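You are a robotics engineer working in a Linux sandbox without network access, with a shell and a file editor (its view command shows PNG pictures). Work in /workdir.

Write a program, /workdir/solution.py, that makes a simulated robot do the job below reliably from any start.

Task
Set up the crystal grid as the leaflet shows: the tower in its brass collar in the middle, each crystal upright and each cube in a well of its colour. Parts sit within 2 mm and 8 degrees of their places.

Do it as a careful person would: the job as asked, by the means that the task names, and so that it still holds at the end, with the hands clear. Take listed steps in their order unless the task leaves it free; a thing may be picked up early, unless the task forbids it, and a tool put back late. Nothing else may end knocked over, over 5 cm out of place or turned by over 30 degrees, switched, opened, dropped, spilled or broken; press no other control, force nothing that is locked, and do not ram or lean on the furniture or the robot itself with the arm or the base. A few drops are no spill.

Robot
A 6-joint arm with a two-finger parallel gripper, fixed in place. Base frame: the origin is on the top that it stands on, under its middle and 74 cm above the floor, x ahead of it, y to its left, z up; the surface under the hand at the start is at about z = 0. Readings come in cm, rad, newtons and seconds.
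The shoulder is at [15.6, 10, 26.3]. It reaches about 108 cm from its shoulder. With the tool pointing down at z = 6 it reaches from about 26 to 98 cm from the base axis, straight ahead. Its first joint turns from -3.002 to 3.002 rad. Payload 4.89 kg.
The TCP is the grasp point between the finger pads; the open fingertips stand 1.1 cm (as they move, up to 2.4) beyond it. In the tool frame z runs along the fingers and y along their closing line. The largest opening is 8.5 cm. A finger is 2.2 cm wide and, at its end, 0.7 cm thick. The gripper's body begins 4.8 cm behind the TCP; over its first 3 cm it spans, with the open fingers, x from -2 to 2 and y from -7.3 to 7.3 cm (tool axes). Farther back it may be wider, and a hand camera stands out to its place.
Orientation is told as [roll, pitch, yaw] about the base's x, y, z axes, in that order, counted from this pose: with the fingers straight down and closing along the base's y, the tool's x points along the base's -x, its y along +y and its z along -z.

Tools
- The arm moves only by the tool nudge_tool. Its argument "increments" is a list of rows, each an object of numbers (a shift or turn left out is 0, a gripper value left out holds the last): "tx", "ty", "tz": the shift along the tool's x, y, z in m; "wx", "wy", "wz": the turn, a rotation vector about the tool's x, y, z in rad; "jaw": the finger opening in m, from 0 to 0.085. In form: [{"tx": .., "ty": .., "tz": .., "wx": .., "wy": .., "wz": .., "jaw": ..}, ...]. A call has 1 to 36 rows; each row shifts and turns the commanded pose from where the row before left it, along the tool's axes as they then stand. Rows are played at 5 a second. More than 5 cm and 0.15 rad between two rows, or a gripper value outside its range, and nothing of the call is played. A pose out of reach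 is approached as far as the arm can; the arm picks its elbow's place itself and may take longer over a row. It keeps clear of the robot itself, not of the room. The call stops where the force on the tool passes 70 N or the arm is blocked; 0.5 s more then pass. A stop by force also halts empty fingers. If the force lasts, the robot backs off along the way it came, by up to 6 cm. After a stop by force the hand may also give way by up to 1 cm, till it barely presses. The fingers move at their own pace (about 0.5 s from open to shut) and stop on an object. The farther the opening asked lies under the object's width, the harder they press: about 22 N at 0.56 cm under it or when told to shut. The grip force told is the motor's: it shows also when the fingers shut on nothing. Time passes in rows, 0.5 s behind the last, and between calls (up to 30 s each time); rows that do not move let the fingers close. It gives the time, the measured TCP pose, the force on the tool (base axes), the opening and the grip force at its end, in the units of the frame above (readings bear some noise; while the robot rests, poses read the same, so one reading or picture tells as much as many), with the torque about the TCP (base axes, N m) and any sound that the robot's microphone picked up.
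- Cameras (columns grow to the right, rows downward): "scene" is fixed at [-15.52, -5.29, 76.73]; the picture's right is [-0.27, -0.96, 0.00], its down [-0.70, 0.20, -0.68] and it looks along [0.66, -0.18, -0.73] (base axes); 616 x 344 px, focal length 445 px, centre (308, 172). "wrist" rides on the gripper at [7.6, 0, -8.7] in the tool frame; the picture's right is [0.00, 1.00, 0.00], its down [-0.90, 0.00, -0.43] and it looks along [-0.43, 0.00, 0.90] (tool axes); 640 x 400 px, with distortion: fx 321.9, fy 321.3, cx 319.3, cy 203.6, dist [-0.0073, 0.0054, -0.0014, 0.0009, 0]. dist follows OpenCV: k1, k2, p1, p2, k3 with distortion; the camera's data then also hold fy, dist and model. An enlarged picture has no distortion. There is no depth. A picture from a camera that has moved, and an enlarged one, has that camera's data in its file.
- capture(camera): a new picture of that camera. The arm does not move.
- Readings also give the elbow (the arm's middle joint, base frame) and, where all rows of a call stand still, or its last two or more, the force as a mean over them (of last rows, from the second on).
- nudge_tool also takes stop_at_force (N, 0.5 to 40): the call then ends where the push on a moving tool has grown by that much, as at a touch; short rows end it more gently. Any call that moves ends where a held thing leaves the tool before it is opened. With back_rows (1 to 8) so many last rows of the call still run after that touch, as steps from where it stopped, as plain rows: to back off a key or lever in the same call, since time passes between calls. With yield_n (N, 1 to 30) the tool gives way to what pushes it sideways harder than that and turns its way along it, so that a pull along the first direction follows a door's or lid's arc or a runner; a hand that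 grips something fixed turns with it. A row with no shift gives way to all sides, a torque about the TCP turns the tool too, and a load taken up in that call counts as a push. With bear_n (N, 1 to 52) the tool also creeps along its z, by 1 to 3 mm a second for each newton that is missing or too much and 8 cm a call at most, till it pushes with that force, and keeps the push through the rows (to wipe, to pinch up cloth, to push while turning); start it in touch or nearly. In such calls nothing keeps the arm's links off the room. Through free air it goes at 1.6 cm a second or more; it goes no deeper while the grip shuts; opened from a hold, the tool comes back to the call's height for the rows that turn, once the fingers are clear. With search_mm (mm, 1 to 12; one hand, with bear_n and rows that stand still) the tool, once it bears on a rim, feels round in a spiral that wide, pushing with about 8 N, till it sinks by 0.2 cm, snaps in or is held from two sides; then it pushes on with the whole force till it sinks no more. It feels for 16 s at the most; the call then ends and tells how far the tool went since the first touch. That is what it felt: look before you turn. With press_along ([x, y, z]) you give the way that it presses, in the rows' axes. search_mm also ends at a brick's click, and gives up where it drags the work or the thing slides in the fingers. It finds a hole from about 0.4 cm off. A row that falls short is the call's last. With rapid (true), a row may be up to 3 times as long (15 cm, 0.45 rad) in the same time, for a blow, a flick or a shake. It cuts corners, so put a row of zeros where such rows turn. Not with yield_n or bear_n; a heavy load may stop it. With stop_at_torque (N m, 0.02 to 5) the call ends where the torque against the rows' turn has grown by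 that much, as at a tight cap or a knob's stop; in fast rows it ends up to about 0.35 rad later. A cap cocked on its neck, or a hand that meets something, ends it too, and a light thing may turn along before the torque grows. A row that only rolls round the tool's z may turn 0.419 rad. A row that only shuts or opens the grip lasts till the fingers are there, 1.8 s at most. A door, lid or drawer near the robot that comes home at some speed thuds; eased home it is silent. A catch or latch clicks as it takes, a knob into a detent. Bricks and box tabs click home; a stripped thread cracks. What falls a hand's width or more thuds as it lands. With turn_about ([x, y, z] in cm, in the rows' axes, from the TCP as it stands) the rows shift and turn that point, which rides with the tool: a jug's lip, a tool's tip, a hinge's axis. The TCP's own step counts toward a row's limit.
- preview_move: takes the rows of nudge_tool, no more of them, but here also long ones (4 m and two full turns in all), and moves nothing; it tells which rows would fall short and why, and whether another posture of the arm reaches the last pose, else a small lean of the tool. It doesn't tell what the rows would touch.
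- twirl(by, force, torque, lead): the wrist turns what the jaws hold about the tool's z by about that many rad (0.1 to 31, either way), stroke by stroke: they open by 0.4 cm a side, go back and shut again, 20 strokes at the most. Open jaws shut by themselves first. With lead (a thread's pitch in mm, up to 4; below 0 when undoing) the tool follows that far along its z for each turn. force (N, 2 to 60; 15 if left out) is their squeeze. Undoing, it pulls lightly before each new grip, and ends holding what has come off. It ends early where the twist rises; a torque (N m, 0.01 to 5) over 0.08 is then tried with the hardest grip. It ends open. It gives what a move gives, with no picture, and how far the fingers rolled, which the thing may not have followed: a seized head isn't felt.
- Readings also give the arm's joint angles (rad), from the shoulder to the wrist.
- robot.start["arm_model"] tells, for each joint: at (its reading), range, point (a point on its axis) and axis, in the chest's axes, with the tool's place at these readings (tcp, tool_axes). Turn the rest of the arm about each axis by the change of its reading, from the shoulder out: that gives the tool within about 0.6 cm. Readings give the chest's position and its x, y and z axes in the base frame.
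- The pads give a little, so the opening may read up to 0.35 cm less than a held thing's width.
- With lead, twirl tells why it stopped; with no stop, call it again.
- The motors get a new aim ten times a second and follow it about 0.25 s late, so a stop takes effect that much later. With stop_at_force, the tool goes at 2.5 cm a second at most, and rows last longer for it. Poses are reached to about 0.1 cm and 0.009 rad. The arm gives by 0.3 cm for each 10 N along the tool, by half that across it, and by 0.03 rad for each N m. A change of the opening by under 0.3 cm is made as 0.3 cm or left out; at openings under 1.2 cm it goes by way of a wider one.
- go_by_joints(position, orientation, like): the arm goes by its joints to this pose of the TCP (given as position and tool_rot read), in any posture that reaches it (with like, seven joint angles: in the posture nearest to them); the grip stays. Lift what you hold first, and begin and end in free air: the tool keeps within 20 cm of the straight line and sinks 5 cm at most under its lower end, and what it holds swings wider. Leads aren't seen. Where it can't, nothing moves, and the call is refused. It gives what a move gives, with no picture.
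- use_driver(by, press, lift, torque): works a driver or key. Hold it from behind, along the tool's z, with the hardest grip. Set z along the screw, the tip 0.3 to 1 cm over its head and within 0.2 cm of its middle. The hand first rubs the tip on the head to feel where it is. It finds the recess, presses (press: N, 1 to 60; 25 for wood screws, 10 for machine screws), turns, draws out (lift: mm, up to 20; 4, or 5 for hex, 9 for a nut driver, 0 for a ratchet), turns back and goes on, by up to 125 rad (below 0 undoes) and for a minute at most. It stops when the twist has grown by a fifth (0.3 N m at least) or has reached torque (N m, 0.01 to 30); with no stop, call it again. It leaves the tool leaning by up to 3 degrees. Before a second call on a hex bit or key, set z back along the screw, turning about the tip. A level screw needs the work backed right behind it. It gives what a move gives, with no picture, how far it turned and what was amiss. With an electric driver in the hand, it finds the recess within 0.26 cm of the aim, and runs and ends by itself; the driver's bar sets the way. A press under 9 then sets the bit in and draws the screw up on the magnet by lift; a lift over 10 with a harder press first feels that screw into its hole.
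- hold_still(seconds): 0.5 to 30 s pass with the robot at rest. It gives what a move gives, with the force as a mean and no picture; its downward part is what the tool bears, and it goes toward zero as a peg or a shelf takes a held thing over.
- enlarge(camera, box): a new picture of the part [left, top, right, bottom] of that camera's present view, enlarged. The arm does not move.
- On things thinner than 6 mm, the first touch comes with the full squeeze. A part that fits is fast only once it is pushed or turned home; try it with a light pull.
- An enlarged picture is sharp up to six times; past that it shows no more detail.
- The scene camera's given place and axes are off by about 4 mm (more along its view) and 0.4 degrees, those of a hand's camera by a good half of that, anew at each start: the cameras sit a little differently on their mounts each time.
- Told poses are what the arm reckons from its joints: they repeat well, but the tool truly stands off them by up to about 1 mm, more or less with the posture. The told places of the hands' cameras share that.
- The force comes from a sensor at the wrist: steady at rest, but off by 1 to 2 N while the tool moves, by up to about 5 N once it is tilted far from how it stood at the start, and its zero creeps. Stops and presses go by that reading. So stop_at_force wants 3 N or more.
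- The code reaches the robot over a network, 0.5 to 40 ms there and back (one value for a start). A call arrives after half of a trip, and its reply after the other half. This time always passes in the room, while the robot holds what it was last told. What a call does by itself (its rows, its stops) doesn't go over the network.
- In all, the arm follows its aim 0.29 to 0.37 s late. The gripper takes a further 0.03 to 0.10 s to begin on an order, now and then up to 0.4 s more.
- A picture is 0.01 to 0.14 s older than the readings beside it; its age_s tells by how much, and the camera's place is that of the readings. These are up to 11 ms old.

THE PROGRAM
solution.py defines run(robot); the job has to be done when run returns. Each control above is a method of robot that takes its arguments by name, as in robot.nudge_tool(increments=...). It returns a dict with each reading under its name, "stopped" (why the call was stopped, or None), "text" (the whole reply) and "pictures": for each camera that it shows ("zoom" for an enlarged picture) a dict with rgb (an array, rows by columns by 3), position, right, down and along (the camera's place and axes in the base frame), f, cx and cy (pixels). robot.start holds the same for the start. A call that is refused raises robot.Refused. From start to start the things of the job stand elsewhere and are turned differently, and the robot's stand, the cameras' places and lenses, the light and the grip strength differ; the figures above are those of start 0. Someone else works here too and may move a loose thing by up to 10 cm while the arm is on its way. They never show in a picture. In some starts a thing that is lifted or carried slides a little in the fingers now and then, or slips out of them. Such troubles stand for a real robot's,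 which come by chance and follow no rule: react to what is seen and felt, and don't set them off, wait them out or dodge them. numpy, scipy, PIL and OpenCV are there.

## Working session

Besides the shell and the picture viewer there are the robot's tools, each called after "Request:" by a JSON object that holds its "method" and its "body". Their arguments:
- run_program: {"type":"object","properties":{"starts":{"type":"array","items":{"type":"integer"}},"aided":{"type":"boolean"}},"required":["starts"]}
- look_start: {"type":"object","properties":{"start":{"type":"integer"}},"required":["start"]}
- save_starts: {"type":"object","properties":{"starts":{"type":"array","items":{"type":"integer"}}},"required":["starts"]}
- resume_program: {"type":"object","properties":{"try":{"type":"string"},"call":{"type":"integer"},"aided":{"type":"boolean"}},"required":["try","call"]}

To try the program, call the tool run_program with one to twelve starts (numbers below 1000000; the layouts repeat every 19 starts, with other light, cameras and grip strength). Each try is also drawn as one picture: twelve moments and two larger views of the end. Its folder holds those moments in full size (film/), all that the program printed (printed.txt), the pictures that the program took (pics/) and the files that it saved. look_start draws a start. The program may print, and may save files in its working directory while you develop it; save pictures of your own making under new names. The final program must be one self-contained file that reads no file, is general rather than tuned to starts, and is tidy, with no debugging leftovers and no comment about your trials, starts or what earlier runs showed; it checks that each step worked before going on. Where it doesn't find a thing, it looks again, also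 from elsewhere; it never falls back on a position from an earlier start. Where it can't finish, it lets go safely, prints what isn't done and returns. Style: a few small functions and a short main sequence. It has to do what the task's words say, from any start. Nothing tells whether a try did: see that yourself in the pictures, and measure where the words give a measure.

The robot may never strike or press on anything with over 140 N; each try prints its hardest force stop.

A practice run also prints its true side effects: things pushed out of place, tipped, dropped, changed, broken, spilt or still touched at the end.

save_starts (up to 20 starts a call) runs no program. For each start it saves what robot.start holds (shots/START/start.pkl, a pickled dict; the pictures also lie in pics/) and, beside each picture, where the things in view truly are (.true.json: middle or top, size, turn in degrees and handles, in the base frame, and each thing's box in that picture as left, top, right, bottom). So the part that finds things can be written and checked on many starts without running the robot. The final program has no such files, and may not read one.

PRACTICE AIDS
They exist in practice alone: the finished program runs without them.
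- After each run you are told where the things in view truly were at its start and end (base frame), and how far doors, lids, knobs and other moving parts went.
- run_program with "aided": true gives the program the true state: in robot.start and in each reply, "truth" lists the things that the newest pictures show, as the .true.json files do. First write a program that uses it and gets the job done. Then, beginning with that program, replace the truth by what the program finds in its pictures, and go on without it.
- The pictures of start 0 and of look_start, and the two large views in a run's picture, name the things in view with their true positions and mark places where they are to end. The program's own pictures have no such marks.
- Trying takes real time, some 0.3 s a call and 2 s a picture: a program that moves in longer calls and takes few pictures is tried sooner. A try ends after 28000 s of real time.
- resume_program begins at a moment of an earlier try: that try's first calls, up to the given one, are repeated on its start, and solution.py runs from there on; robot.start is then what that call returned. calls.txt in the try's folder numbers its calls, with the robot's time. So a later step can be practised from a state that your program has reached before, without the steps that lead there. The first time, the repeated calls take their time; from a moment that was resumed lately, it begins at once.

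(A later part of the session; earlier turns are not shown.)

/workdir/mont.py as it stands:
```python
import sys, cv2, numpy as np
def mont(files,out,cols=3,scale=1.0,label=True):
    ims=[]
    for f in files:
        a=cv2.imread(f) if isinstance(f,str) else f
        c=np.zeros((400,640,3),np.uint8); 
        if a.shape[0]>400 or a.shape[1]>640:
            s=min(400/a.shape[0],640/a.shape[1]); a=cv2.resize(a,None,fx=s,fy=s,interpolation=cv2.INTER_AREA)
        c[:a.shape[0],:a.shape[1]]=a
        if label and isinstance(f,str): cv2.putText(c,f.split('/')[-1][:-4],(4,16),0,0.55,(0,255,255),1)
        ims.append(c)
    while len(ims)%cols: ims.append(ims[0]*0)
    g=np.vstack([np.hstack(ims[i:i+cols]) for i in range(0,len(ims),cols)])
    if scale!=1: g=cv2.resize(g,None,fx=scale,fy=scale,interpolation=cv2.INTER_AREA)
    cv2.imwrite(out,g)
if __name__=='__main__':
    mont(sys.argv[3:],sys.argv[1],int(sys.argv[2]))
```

View /workdir/view/m1.png

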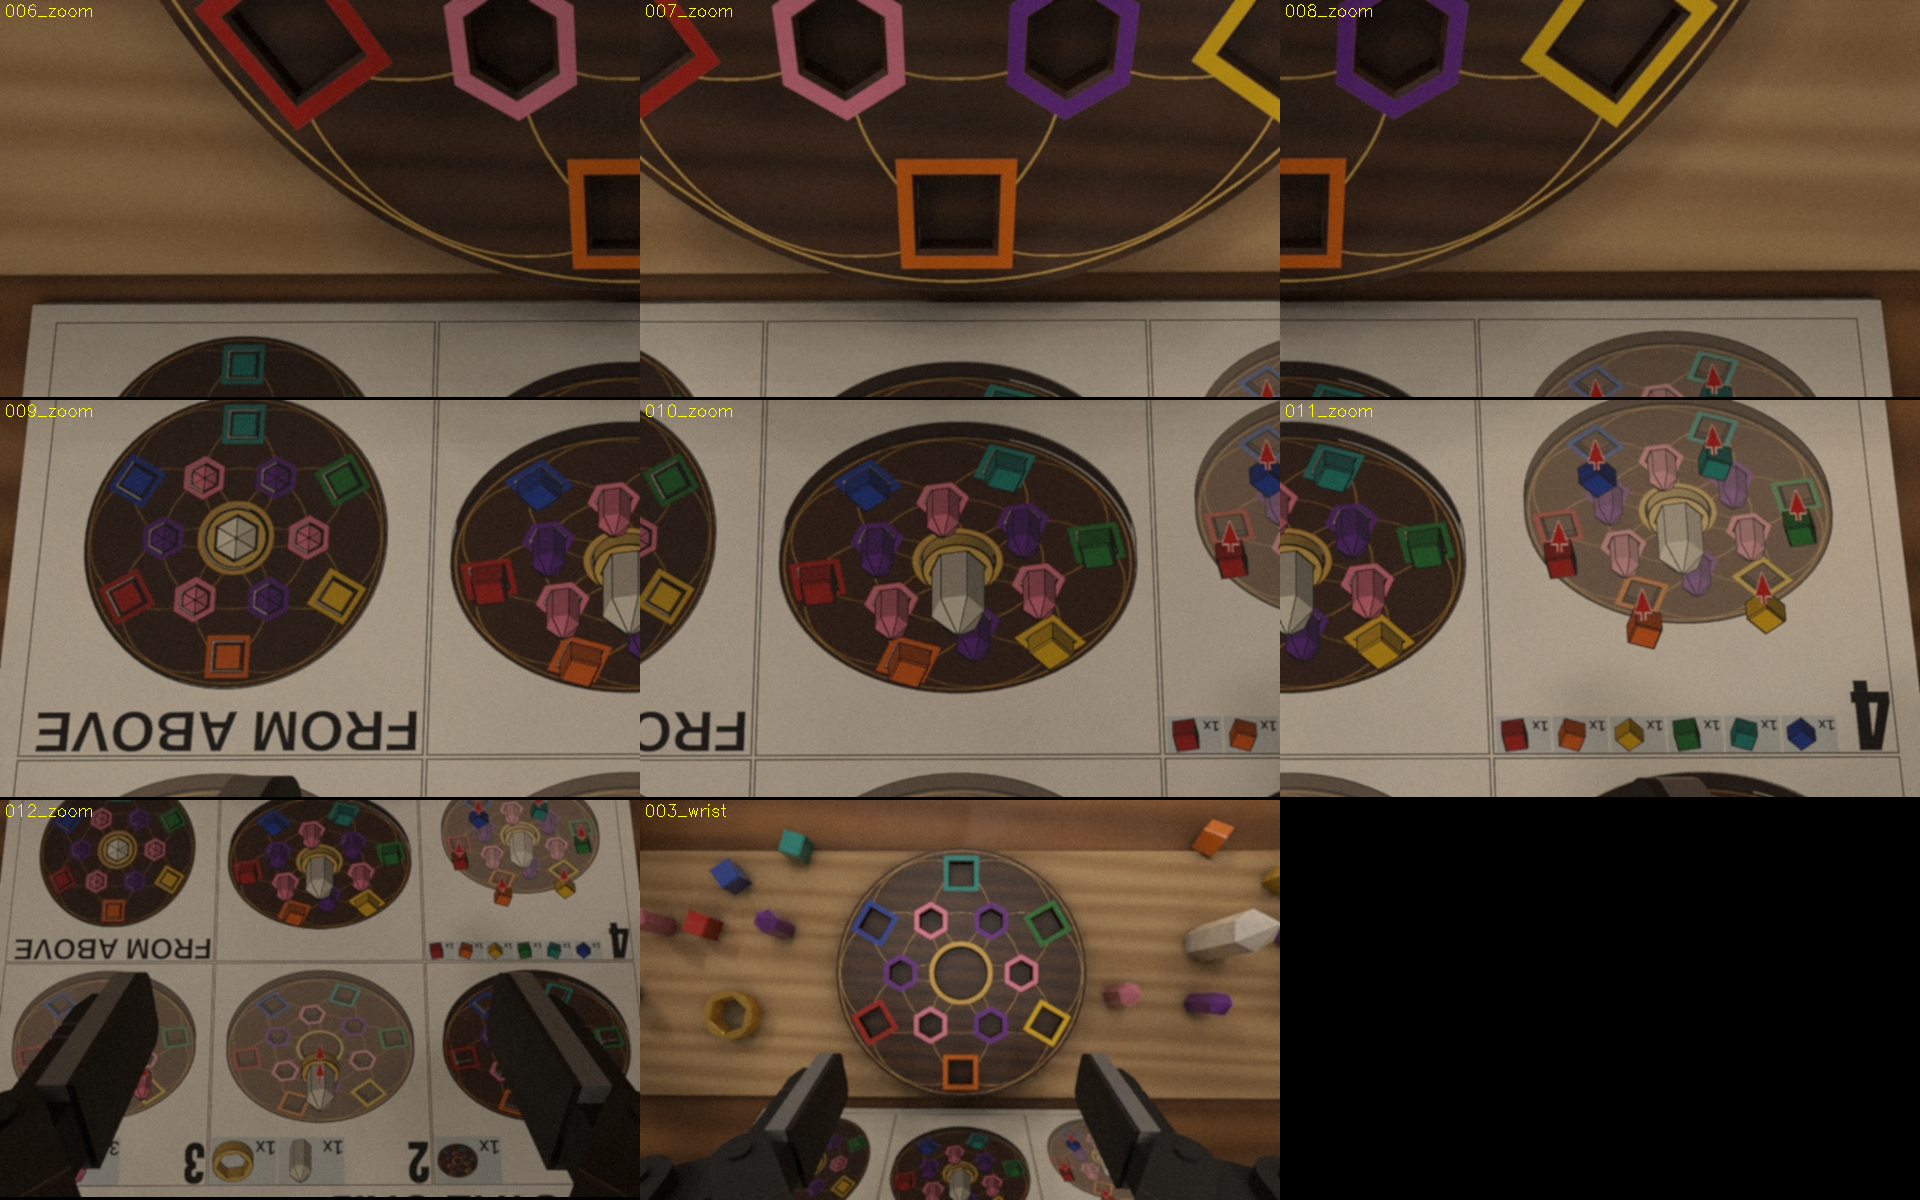

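View /workdir/view/m2.png

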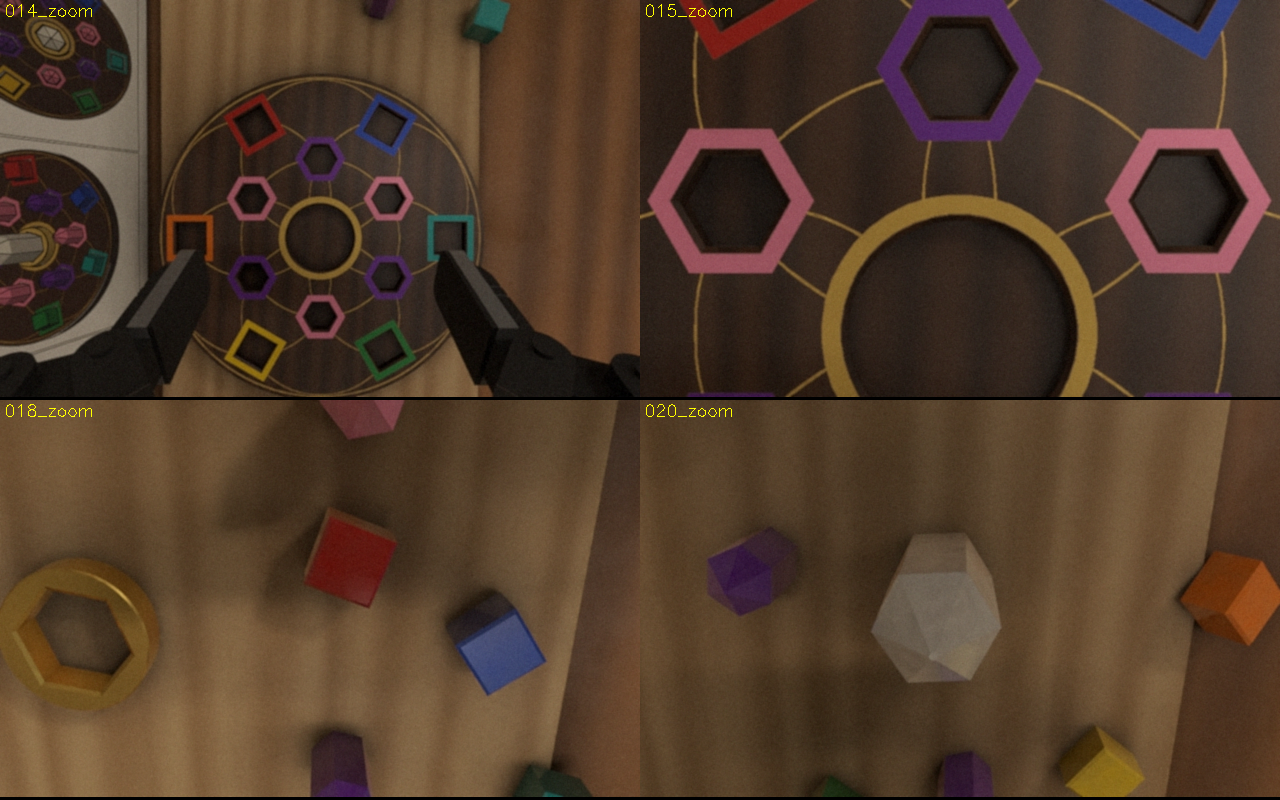

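```bash
cd /workdir; cat > base_dev.py <<'E'
import time, pickle
import numpy as np, cv2
from scipy.spatial.transform import Rotation as Rot
R0=np.diag([-1.,1.,-1.])
def pose(r): return np.array(r['position'],float), Rot.from_euler('xyz',r['tool_rot']).as_matrix()@R0
def down(yaw,tilt=0): return Rot.from_euler('z',yaw).as_matrix()@R0@Rot.from_euler('y',tilt).as_matrix()
CAM=np.array([7.6,0,-8.7]); ALONG=np.array([-0.43,0,0.903])
def rows(p,R,q,S,jaw=None,step=4.5):
    rv=Rot.from_matrix(R.T@S).as_rotvec()
    n=int(max(1,np.ceil(np.linalg.norm(q-p)/step),np.ceil(np.linalg.norm(rv)/0.14)))
    out=[]
    for i in range(n):
        Ri=R@Rot.from_rotvec(rv*i/n).as_matrix()
        t=Ri.T@(q-p)/n/100
        d=dict(tx=t[0],ty=t[1],tz=t[2],wx=rv[0]/n,wy=rv[1]/n,wz=rv[2]/n)
        if jaw is not None:d['jaw']=jaw
        out.append({k:float(v) for k,v in d.items()})
    return out
class Dev:
    def __init__(s,robot):
        s.robot=robot; s.r=robot.start; s.log=[]; s.truth=robot.start.get('truth')
    def show(s,tag=''):
        r=s.r; print(tag,r['clock'],r['position'],r['tool_rot'],'F',r['ft_force'],'w',r['grip_width'],r['grip_force'],r['stopped'] or '', r['joint angles'])
    def go(s,q,S,jaw=None,step=4.5,**kw):
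        s.r=s.robot.nudge_tool(increments=rows(*pose(s.r),np.array(q,float),S,jaw,step),**kw); s.show('GO %s'%np.round(q,2))
        if s.r['stopped']: print(s.r['text'])
    def keep(s,tag,z,c):
        s.log.append(dict(tag=tag,pic=z['pictures'][c],truth=z.get('truth'),r={k:v for k,v in s.r.items() if k not in('pictures','truth')}))
    def cap(s,tag,cam='wrist'):
        s.keep(tag,s.robot.capture(camera=cam),cam)
    def zoom(s,tag,box,cam='wrist'):
        s.keep(tag,s.robot.enlarge(camera=cam,box=[int(b) for b in box]),'zoom')
    def lookat(s,t,yaw,tilt,dist):
        S=down(yaw,tilt); s.go(np.array(t)-S@ALONG*dist-S@CAM,S)
    def thing(s,name): return [t for t in s.truth if name in t['name']]
    def save(s): pickle.dump(s.log,open('log.pkl','wb'))
def proj(p,P):
    d=np.array(P)-p['position']; z=d@p['along']
    return np.stack([p['cx']+p['f']*(d@p['right'])/z,p['cy']+p['f']*(d@p['down'])/z],-1)
E
cat base_dev.py > solution.py; cat >> solution.py <<'E'
def run(robot):
    d=Dev(robot); sc=robot.start['pictures']['scene']
    for t in d.truth: print(t)
    P=np.array([28,-42,16.])
    # gripper shape
    a=np.arctan2(P[1]-sc['position'][1],P[0]-sc['position'][0])
    for yaw,jaw in ((a,0.085),(a,0.04),(a,0.02),(a-np.pi/2,0.02)):
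        d.go(P,down(yaw),jaw)
        u,v=proj(sc,P+[0,0,6]); d.zoom('grip',[u-110,v-75,u+110,v+75],'scene')
    d.go(P+[0,0,4],down(0),0.085)
    # stand
    d.lookat([10,-20,10],np.pi/2+0.6,0.1,35); d.cap('stand')
    d.go([40,-16,25],down(0))
    c=np.array([39.0,-16.5,2.7])
    # wells
    d.lookat(c,0,np.radians(25.4),26); d.zoom('plate',[150,30,490,370])
    for w in ([0,0,0],[0,6,0],[-10,0,0]):
        d.lookat(c+w,0,np.radians(25.4),17); d.zoom('well top',[230,145,410,260])
        d.lookat(c+w,0,np.radians(-10),17); d.zoom('well obl',[230,145,410,260])
    # motion accuracy
    T=np.array([40,-20,14.]);S=down(0.3)
    for i in range(5): d.go(T,S)
    for i in range(4):
        d.r=robot.nudge_tool(increments=[dict(tx=0.0)]); d.show('zero')
    for i in range(6):
        d.r=robot.nudge_tool(increments=[dict(tx=0.0003)]); d.show('0.3mm')
    for i in range(6):
        d.r=robot.nudge_tool(increments=[dict(wz=0.003)]); d.show('3mrad')
    for i in range(4):
        d.r=robot.nudge_tool(increments=[dict(tz=0.01)]); d.show('down')
    for i in range(4):
        d.r=robot.nudge_tool(increments=[dict(tz=-0.01)]); d.show('up')
    d.go([40,-20,22],S)
    for n,yaw in (('collar',0),('tower',0.5),('pink',0),('red',0)):
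        t=d.thing(n)[0]
        d.go([t['centre'][0],t['centre'][1],22],down(yaw))
        d.lookat(t['centre'],yaw,np.radians(25.4),22 if n=='tower' else 19); d.zoom(n,[240,150,400,250])
        d.lookat(t['centre'],yaw,np.radians(-12),24); d.zoom(n,[220,130,420,270] if n=='tower' else [260,160,380,240])
        d.go([t['centre'][0],t['centre'][1],22],down(yaw))
    d.save()
E
```

```text
(no output)
```

Request:
{"method": "run_program", "body": {"starts": [13], "aided": true}}

```text
start 13: the program ran to its end; ended at 78 s after 80 calls; force stops 0; side effects: none; picture: runs/003_start13/film.png
truly, at the start (base frame, cm): brass collar middle [42.0, -45.5, 1.7], turned -90.0 degrees; white quartz tower middle [42.3, 16.0, 5.1], turned -71.0 degrees; purple crystal point middle [36.0, -35.5, 3.4], turned -90.0 degrees; pink crystal point middle [43.4, -39.0, 3.4], turned -55.0 degrees; purple crystal point middle [30.9, 15.3, 3.4], turned 113.0 degrees; pink crystal point middle [33.1, 1.5, 3.4], turned -120.0 degrees; purple crystal point middle [36.0, 20.8, 2.5], turned -72.0 degrees; pink crystal point middle [27.3, -36.1, 3.4], turned -47.0 degrees; red stone cube middle [32.6, -42.6, 2.0], turned 168.0 degrees; orange stone cube middle [36.7, 10.0, 2.0], turned -5.0 degrees; yellow stone cube middle [32.8, 8.8, 2.0], turned -124.0 degrees; green stone cube middle [26.4, 8.0, 2.0], turned 23.0 degrees; teal stone cube middle [36.8, -40.8, 2.0], turned -165.0 degrees; blue stone cube middle [38.9, -55.0, 1.1], turned -13.0 degrees; crystal grid plate middle [39.0, -16.5, 1.8], turned -90.0 degrees; crystal grid board middle [39.0, -16.5, 0.5], turned -90.0 degrees
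truly, at the end (base frame, cm): brass collar middle [42.0, -45.5, 1.7], turned -90.0 degrees; white quartz tower middle [42.3, 16.0, 5.1], turned -71.0 degrees; purple crystal point middle [36.0, -35.5, 3.4], turned -90.0 degrees; pink crystal point middle [43.4, -39.0, 3.4], turned -55.0 degrees; purple crystal point middle [30.9, 15.3, 3.4], turned 113.0 degrees; pink crystal point middle [33.1, 1.5, 3.4], turned -120.0 degrees; purple crystal point middle [36.0, 20.8, 2.5], turned -72.0 degrees; pink crystal point middle [27.3, -36.1, 3.4], turned -47.0 degrees; red stone cube middle [32.6, -42.6, 2.0], turned 168.0 degrees; orange stone cube middle [36.7, 10.0, 2.0], turned -5.0 degrees; yellow stone cube middle [32.8, 8.8, 2.0], turned -124.0 degrees; green stone cube middle [26.4, 8.0, 2.0], turned 23.0 degrees; teal stone cube middle [36.8, -40.8, 2.0], turned -165.0 degrees; blue stone cube middle [38.9, -55.0, 1.1], turned -13.0 degrees; crystal grid plate middle [39.0, -16.5, 1.8], turned -90.0 degrees; crystal grid board middle [39.0, -16.5, 0.5], turned -90.0 degrees
.124, 0.0, 2.3, 2.182, 1.567, -1.178]
GO [ 42.  -45.5  22. ] 52.5 [42.02, -45.45, 21.91] [0.0, 0.007, 0.002] F [-1.3, 0.2, 0.0] w 8.48 0.0  [-1.131, 0.316, 0.0, 1.808, 2.121, 1.576, -1.133]
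GO [ 45.11 -45.5    9.58] 54.8 [45.1, -45.56, 9.6] [0.003, 0.438, -0.001] F [-0.1, -0.4, 0.3] w 8.48 0.0  [-0.948, 0.67, 0.0, 1.606, 2.005, 1.92, -0.897]
GO [ 36.64 -45.5   13.82] 56.4 [36.63, -45.53, 13.85] [-0.002, -0.211, 0.0] F [-0.3, 0.0, 0.7] w 8.48 0.1  [-1.318, 0.346, 0.0, 2.07, 2.471, 1.367, -1.312]
GO [ 42.  -45.5  22. ] 57.6 [41.98, -45.46, 21.99] [0.002, 0.004, -0.002] F [-0.3, 0.4, -0.1] w 8.48 0.0  [-1.133, 0.314, 0.0, 1.808, 2.119, 1.574, -1.133]
GO [42.3 16.  22. ] 61.2 [42.23, 16.02, 22.01] [0.0, 0.003, 0.499] F [-0.2, -0.5, -0.3] w 8.48 0.0  [0.072, -0.115, 0.0, 2.29, 2.171, 1.573, -0.428]
GO [45.03 17.49 15.98] 62.6 [45.05, 17.49, 16.0] [0.0, 0.438, 0.499] F [-0.9, -0.6, -0.4] w 8.48 0.0  [0.182, 0.286, 0.0, 1.977, 1.847, 1.703, -0.29]
GO [37.6  13.43 17.22] 64.2 [37.68, 13.39, 17.23] [0.0, -0.211, 0.501] F [-0.8, 0.8, -0.2] w 8.48 0.1  [-0.091, -0.26, 0.0, 2.635, 2.552, 1.454, -0.581]
GO [42.3 16.  22. ] 65.3 [42.29, 16.08, 22.03] [0.002, 0.005, 0.498] F [-1.1, 0.4, -0.2] w 8.48 0.1  [0.073, -0.112, 0.0, 2.286, 2.168, 1.573, -0.424]
GO [ 43.4 -39.   22. ] 68.6 [43.56, -39.1, 22.04] [0.005, -0.004, 0.0] F [-0.6, 0.5, -0.4] w 8.48 0.1  [-1.058, 0.23, 0.0, 1.918, 2.147, 1.566, -1.058]
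GO [ 46.51 -39.    11.28] 70.0 [46.51, -38.98, 11.22] [-0.007, 0.449, 0.002] F [-0.9, -0.2, -0.6] w 8.48 0.0  [-0.86, 0.586, 0.0, 1.7, 1.988, 1.911, -0.813]
GO [ 38.04 -39.    15.52] 71.6 [38.01, -38.97, 15.54] [0.0, -0.213, 0.002] F [-0.8, 0.2, 0.0] w 8.48 0.1  [-1.253, 0.222, 0.0, 2.19, 2.478, 1.368, -1.25]
GO [ 43.4 -39.   22. ] 72.7 [43.4, -39.05, 22.05] [0.002, 0.005, -0.002] F [-0.7, 0.2, 0.2] w 8.48 0.1  [-1.056, 0.229, 0.0, 1.92, 2.145, 1.574, -1.054]
GO [ 32.6 -42.6  22. ] 73.9 [32.64, -42.57, 21.9] [0.002, -0.005, -0.002] F [0.1, -0.2, -0.1] w 8.48 0.0  [-1.285, 0.145, 0.0, 2.03, 2.173, 1.566, -1.283]
GO [ 35.71 -42.6    9.88] 75.3 [35.63, -42.66, 9.89] [0.0, 0.442, 0.004] F [-0.8, -1.0, -0.3] w 8.48 0.0  [-1.049, 0.517, 0.0, 1.894, 2.18, 1.951, -1.007]
GO [ 27.24 -42.6   14.12] 76.9 [27.26, -42.5, 14.11] [-0.005, -0.211, -0.002] F [-0.7, 0.0, -0.1] w 8.48 0.0  [-1.504, 0.202, 0.0, 2.255, 2.477, 1.361, -1.501]
GO [ 32.6 -42.6  22. ] 78.2 [32.66, -42.67, 22.01] [0.003, 0.005, 0.002] F [-0.4, 0.0, -0.2] w 8.48 0.1  [-1.279, 0.148, 0.0, 2.021, 2.166, 1.576, -1.281]
```

```bash
cd /workdir; ls runs/003_start13; sed -n 28,60p runs/003_start13/printed.txt | cut -c1-150; python3 -c "
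import pickle,cv2
from mont import mont
L=pickle.load(open('runs/003_start13/log.pkl','rb'))
for i,l in enumerate(L): print(i,l['tag'],l['pic']['f'])
im=[l['pic']['rgb'][...,::-1].copy() for l in L]
mont(im[:6],'view/m1.png',3);mont(im[6:12],'view/m2.png',3);mont(im[12:],'view/m3.png',3)
"
```

```text
calls.txt
film
film.png
log.pkl
pics
printed.txt
solution.py
GO [ 38.13 -10.5    9.3 ] 22.0 [38.18, -10.5, 9.25] [0.003, -0.176, -0.002] F [-0.9, -0.2, 0.0] w 8.48 0.0  [-0.827, 0.075, 0.0, 2.712, 2.906, 1.44, -
GO [ 32.11 -16.5    8.58] 23.6 [32.09, -16.48, 8.59] [0.002, 0.445, -0.002] F [0.0, -0.9, -0.7] w 8.48 0.1  [-0.766, 0.215, 0.0, 2.414, 2.295, 1.873, 
GO [ 28.13 -16.5    9.3 ] 25.2 [28.8, -16.52, 9.11] [-0.005, -0.066, 0.003] F [-0.6, -0.3, 0.2] w 8.48 0.0  [-1.182, -0.066, 0.0, 2.787, 2.751, 1.511,
GO [ 40. -20.  14.] 26.5 [40.05, -20.0, 14.0] [0.002, 0.0, 0.3] F [-0.7, 0.1, -0.4] w 8.48 0.0  [-0.878, 0.059, 0.0, 2.402, 2.461, 1.571, -1.176]
GO [ 40. -20.  14.] 27.3 [40.0, -20.02, 13.99] [0.0, -0.003, 0.298] F [-1.1, 0.1, -0.3] w 8.48 0.0  [-0.881, 0.058, 0.0, 2.407, 2.466, 1.567, -1.178]
GO [ 40. -20.  14.] 28.1 [40.0, -20.02, 13.99] [0.0, -0.003, 0.298] F [-0.9, 0.4, -0.1] w 8.48 0.0  [-0.881, 0.058, 0.0, 2.407, 2.466, 1.567, -1.178]
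GO [ 40. -20.  14.] 28.9 [40.01, -20.02, 13.99] [0.0, 0.009, 0.307] F [-0.9, 0.5, 0.1] w 8.48 0.0  [-0.873, 0.061, 0.0, 2.4, 2.457, 1.58, -1.18]
GO [ 40. -20.  14.] 29.7 [40.0, -20.02, 13.99] [0.0, -0.004, 0.298] F [-0.5, 0.3, 0.2] w 8.48 0.0  [-0.881, 0.058, 0.0, 2.407, 2.466, 1.567, -1.178]
zero 30.5 [40.0, -20.02, 13.99] [0.0, -0.004, 0.298] F [-0.6, 0.6, 0.2] w 8.48 0.1  [-0.881, 0.058, 0.0, 2.405, 2.466, 1.567, -1.178]
zero 31.3 [40.0, -20.02, 13.99] [0.0, -0.004, 0.298] F [-0.7, 0.3, 0.4] w 8.48 0.0  [-0.881, 0.058, 0.0, 2.405, 2.466, 1.567, -1.178]
zero 32.1 [40.0, -20.02, 13.99] [0.0, -0.004, 0.298] F [-0.6, 0.3, 0.3] w 8.48 0.0  [-0.881, 0.058, 0.0, 2.405, 2.466, 1.567, -1.178]
zero 32.9 [40.0, -20.02, 13.99] [0.0, -0.004, 0.298] F [-0.7, 0.5, 0.4] w 8.48 0.1  [-0.881, 0.058, 0.0, 2.405, 2.466, 1.567, -1.178]
0.3mm 33.7 [39.91, -19.97, 14.11] [0.0, -0.004, 0.298] F [-0.2, 0.1, -0.2] w 8.48 0.1  [-0.881, 0.052, 0.0, 2.407, 2.463, 1.567, -1.18]
0.3mm 34.5 [39.91, -19.97, 14.1] [0.0, -0.004, 0.298] F [-0.3, 0.0, -0.3] w 8.48 0.1  [-0.881, 0.054, 0.0, 2.407, 2.463, 1.567, -1.18]
0.3mm 35.3 [39.91, -19.97, 14.11] [0.0, -0.004, 0.298] F [-0.2, -0.1, -0.1] w 8.48 0.1  [-0.881, 0.054, 0.0, 2.407, 2.463, 1.567, -1.18]
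0.3mm 36.1 [39.86, -20.07, 14.08] [0.0, -0.004, 0.298] F [-0.1, 0.2, 0.2] w 8.48 0.0  [-0.885, 0.054, 0.0, 2.407, 2.463, 1.567, -1.182]
0.3mm 36.9 [39.87, -20.06, 14.08] [0.0, -0.004, 0.298] F [-0.1, 0.2, 0.1] w 8.48 0.0  [-0.883, 0.054, 0.0, 2.407, 2.463, 1.567, -1.182]
0.3mm 37.7 [39.75, -19.99, 14.09] [0.0, -0.004, 0.298] F [0.2, 0.0, 0.5] w 8.48 0.1  [-0.885, 0.051, 0.0, 2.41, 2.463, 1.567, -1.183]
3mrad 38.5 [39.75, -19.99, 14.09] [0.0, -0.004, 0.298] F [0.1, -0.1, 0.3] w 8.48 0.1  [-0.885, 0.051, 0.0, 2.41, 2.463, 1.567, -1.183]
3mrad 39.3 [39.75, -19.99, 14.08] [0.0, -0.003, 0.29] F [0.1, 0.2, 0.3] w 8.48 0.1  [-0.885, 0.051, 0.0, 2.41, 2.463, 1.567, -1.175]
3mrad 40.1 [39.75, -19.99, 14.08] [0.0, -0.003, 0.29] F [0.3, 0.3, 0.4] w 8.48 0.1  [-0.885, 0.051, 0.0, 2.41, 2.463, 1.567, -1.175]
3mrad 40.9 [39.75, -19.99, 14.08] [0.0, -0.003, 0.29] F [0.1, 0.3, 0.3] w 8.48 0.0  [-0.885, 0.051, 0.0, 2.41, 2.463, 1.567, -1.175]
3mrad 41.7 [39.75, -19.99, 14.08] [0.0, -0.003, 0.281] F [0.2, 0.2, 0.2] w 8.48 0.0  [-0.885, 0.051, 0.0, 2.41, 2.463, 1.567, -1.166]
3mrad 42.5 [39.75, -19.99, 14.08] [0.0, -0.003, 0.281] F [0.4, 0.0, 0.1] w 8.48 0.2  [-0.885, 0.051, 0.0, 2.41, 2.463, 1.567, -1.166]
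down 43.3 [39.8, -20.02, 13.07] [0.0, -0.003, 0.281] F [0.0, -0.5, 0.1] w 8.48 0.1  [-0.885, 0.08, 0.0, 2.421, 2.501, 1.567, -1.166]
down 44.1 [39.79, -19.99, 12.08] [0.0, -0.003, 0.281] F [-0.7, 0.3, 0.6] w 8.48 0.2  [-0.885, 0.108, 0.0, 2.429, 2.539, 1.567, -1.166]
down 44.9 [39.77, -20.0, 11.06] [0.0, -0.003, 0.281] F [-0.9, 0.2, 0.3] w 8.48 0.1  [-0.885, 0.14, 0.0, 2.438, 2.58, 1.567, -1.166]
down 45.7 [39.78, -20.01, 10.1] [0.0, -0.003, 0.281] F [-0.7, -0.3, 0.3] w 8.48 0.1  [-0.885, 0.171, 0.0, 2.445, 2.618, 1.567, -1.166]
up 46.5 [39.78, -19.99, 11.03] [0.0, -0.003, 0.281] F [-0.9, -0.2, 0.0] w 8.48 0.1  [-0.885, 0.14, 0.0, 2.44, 2.581, 1.567, -1.166]
up 47.3 [39.79, -20.0, 12.09] [-0.002, -0.003, 0.281] F [-0.7, 0.2, -0.6] w 8.48 0.1  [-0.885, 0.108, 0.0, 2.429, 2.541, 1.567, -1.166]
up 48.1 [39.82, -20.03, 13.07] [-0.002, -0.003, 0.281] F [-0.7, 0.2, -0.4] w 8.48 0.1  [-0.885, 0.08, 0.0, 2.421, 2.503, 1.567, -1.166]
up 48.9 [39.8, -20.0, 14.05] [0.0, -0.003, 0.281] F [-0.5, -0.6, -0.3] w 8.48 0.0  [-0.885, 0.052, 0.0, 2.41, 2.464, 1.567, -1.166]
GO [ 40 -20  22] 49.9 [39.98, -19.99, 22.01] [-0.003, -0.005, 0.298] F [-0.7, 0.1, 0.1] w 8.48 0.0  [-0.88, -0.124, 0.0, 2.3, 2.182, 1.567, -1.178]
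0 grip 1049.0
1 grip 1049.0
2 grip 1049.0
3 grip 1049.0
4 stand 321.9
5 plate 373.8
6 well top 1107.4
7 well obl 1107.4
8 well top 1107.4
9 well obl 1107.4
10 well top 1107.4
11 well obl 1107.4
12 collar 1274.4
13 collar 1593.4
14 tower 1274.4
15 tower 909.5
16 pink 1274.4
17 pink 1593.4
18 red 1274.4
19 red 1593.4
```

View /workdir/view/m1.png

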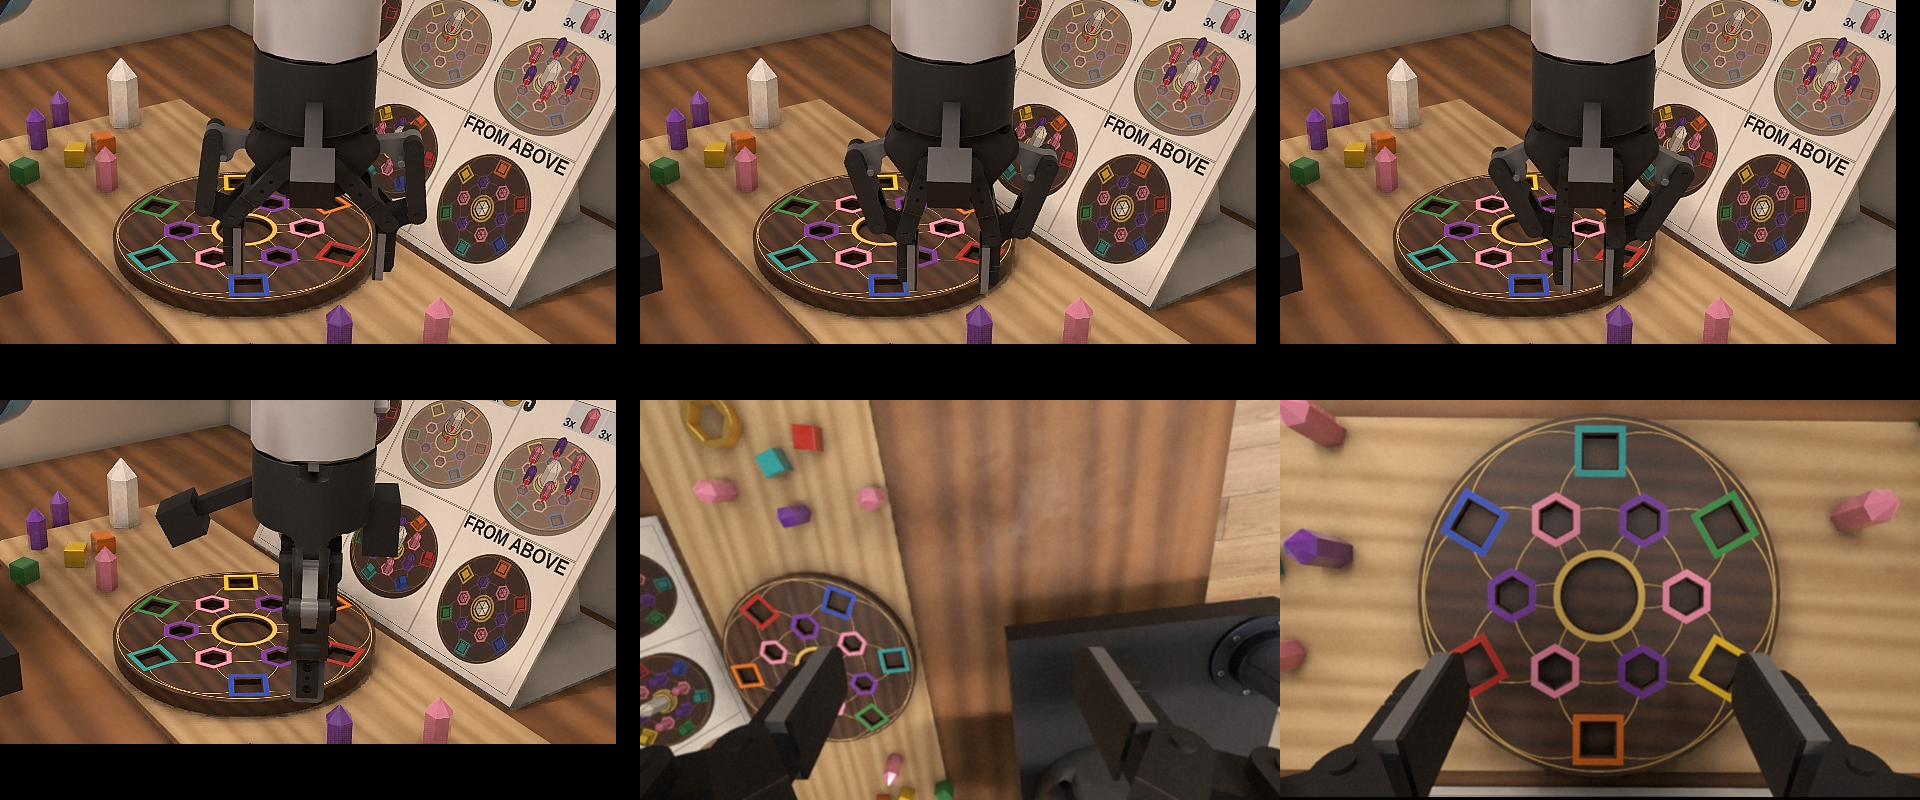

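View /workdir/view/m2.png

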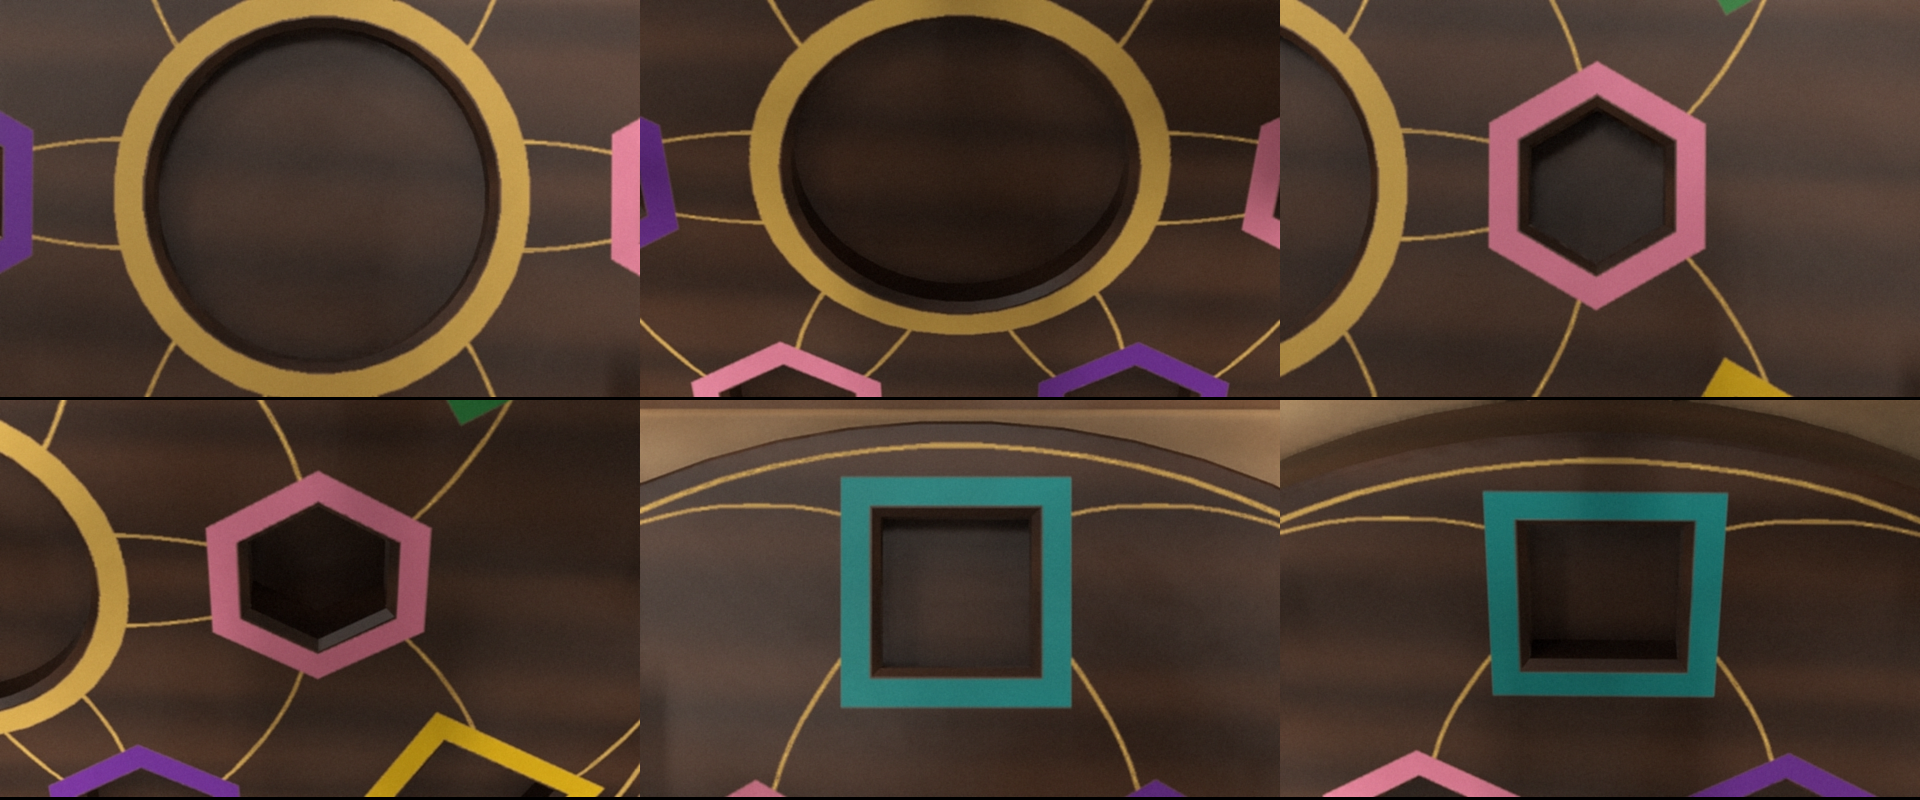

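View /workdir/view/m3.png

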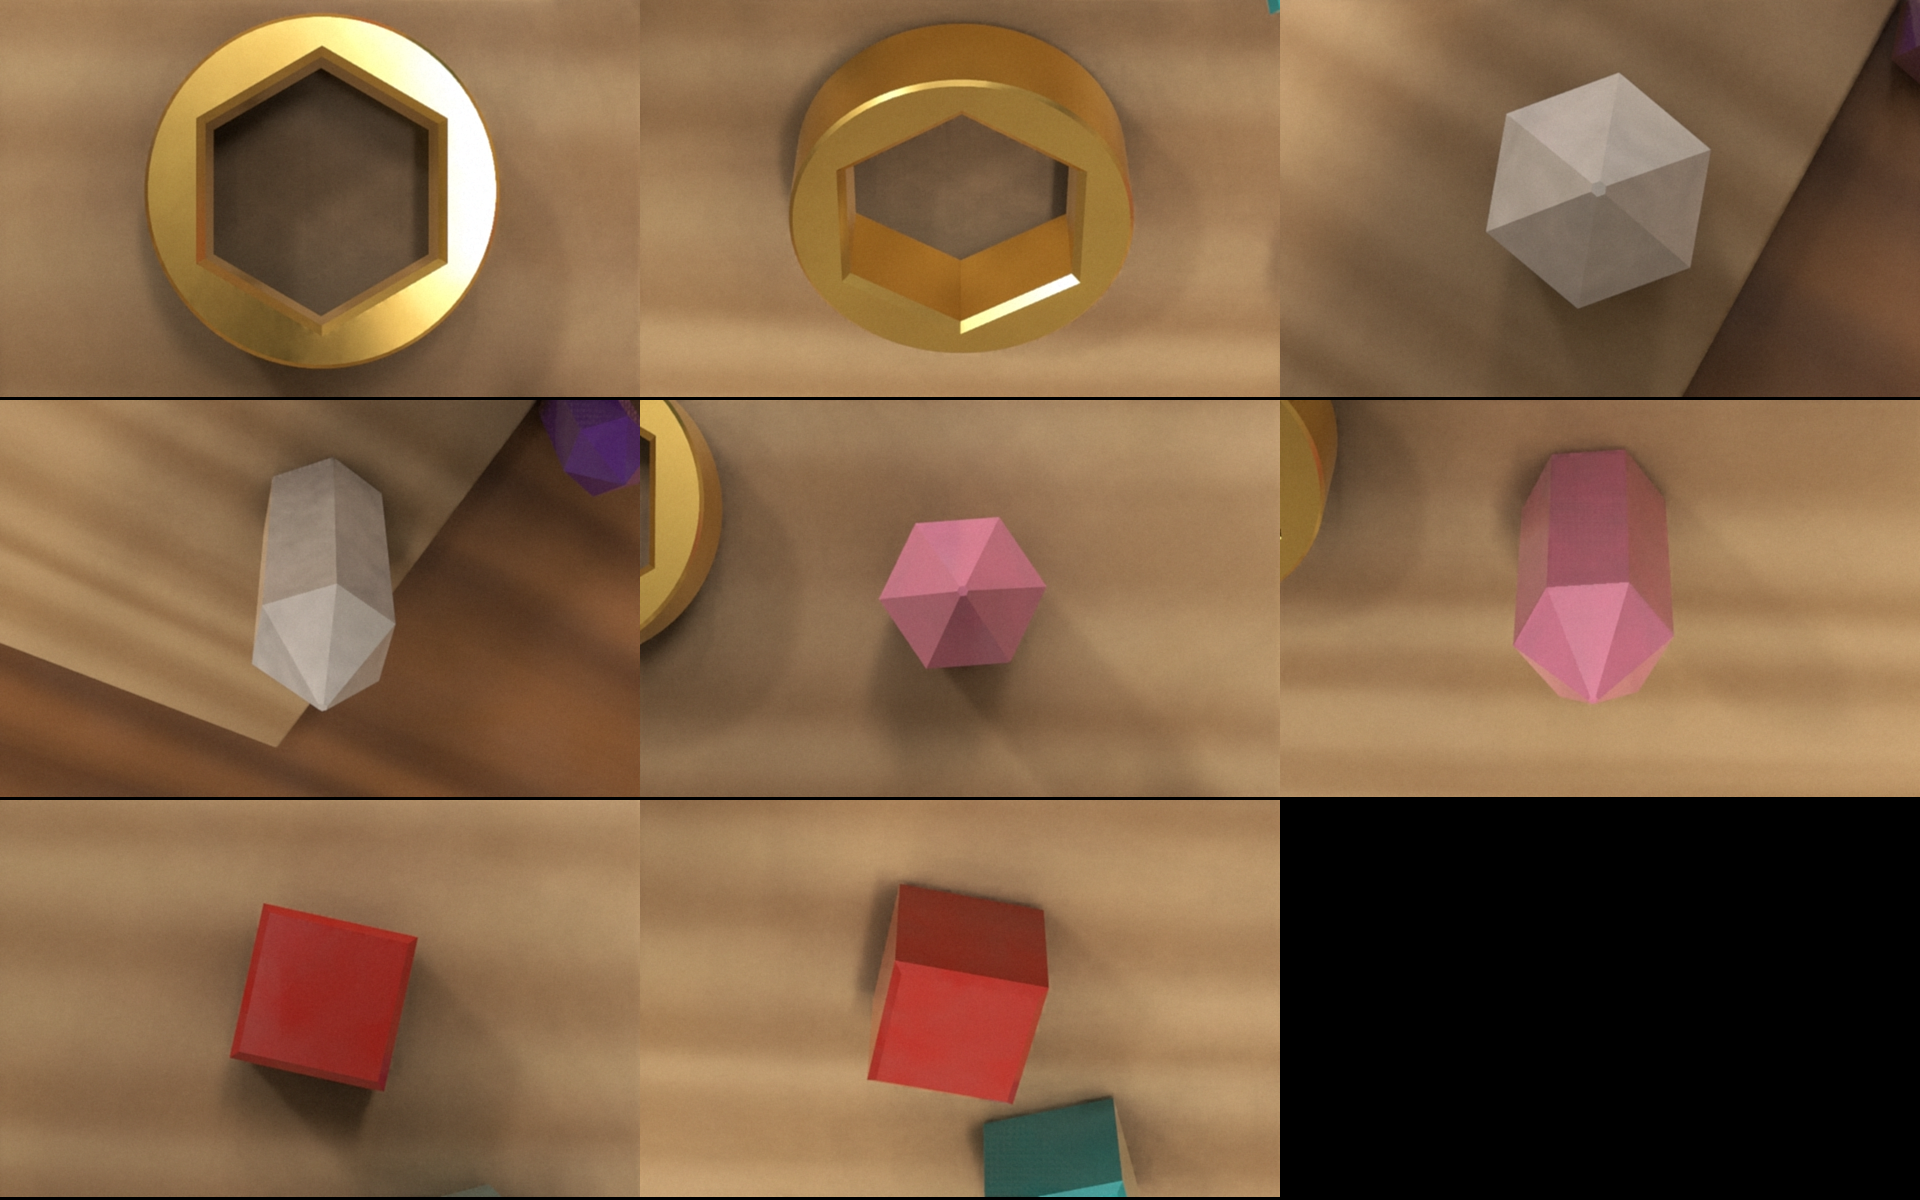

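```bash
cd /workdir; cat > ov_stand.py <<'E'
import pickle,cv2,numpy as np,itertools
from base_dev import proj
from mont import mont
def box(im,p,lo,hi,col,s):
    V=np.array(list(itertools.product(*zip(lo,hi))))
    for i in range(8):
        for j in range(i):
            if (V[i]!=V[j]).sum()==1:
                P=V[i]+np.linspace(0,1,20)[:,None]*(V[j]-V[i]); P=P[(P-p['position'])@p['along']>1]
                if len(P)>1: cv2.polylines(im,[np.int32(proj(p,P)*s)],False,col,1,cv2.LINE_AA)
ims=[]
for s in (1,2,3,4,6,7,9,11,13,14,17,18):
    d=pickle.load(open(f'shots/{s}/start.pkl','rb'));p=d['pictures']['scene']
    im=(255*(p['rgb'][...,::-1]/255.)**0.6).astype(np.uint8).copy()
    box(im,p,(-14,-22,7),(14,22,10),(0,255,0),1)
    ims.append(im)
mont(ims,'view/m1.png',3)
E
python3 ov_stand.py
```

```text
(no output)
```

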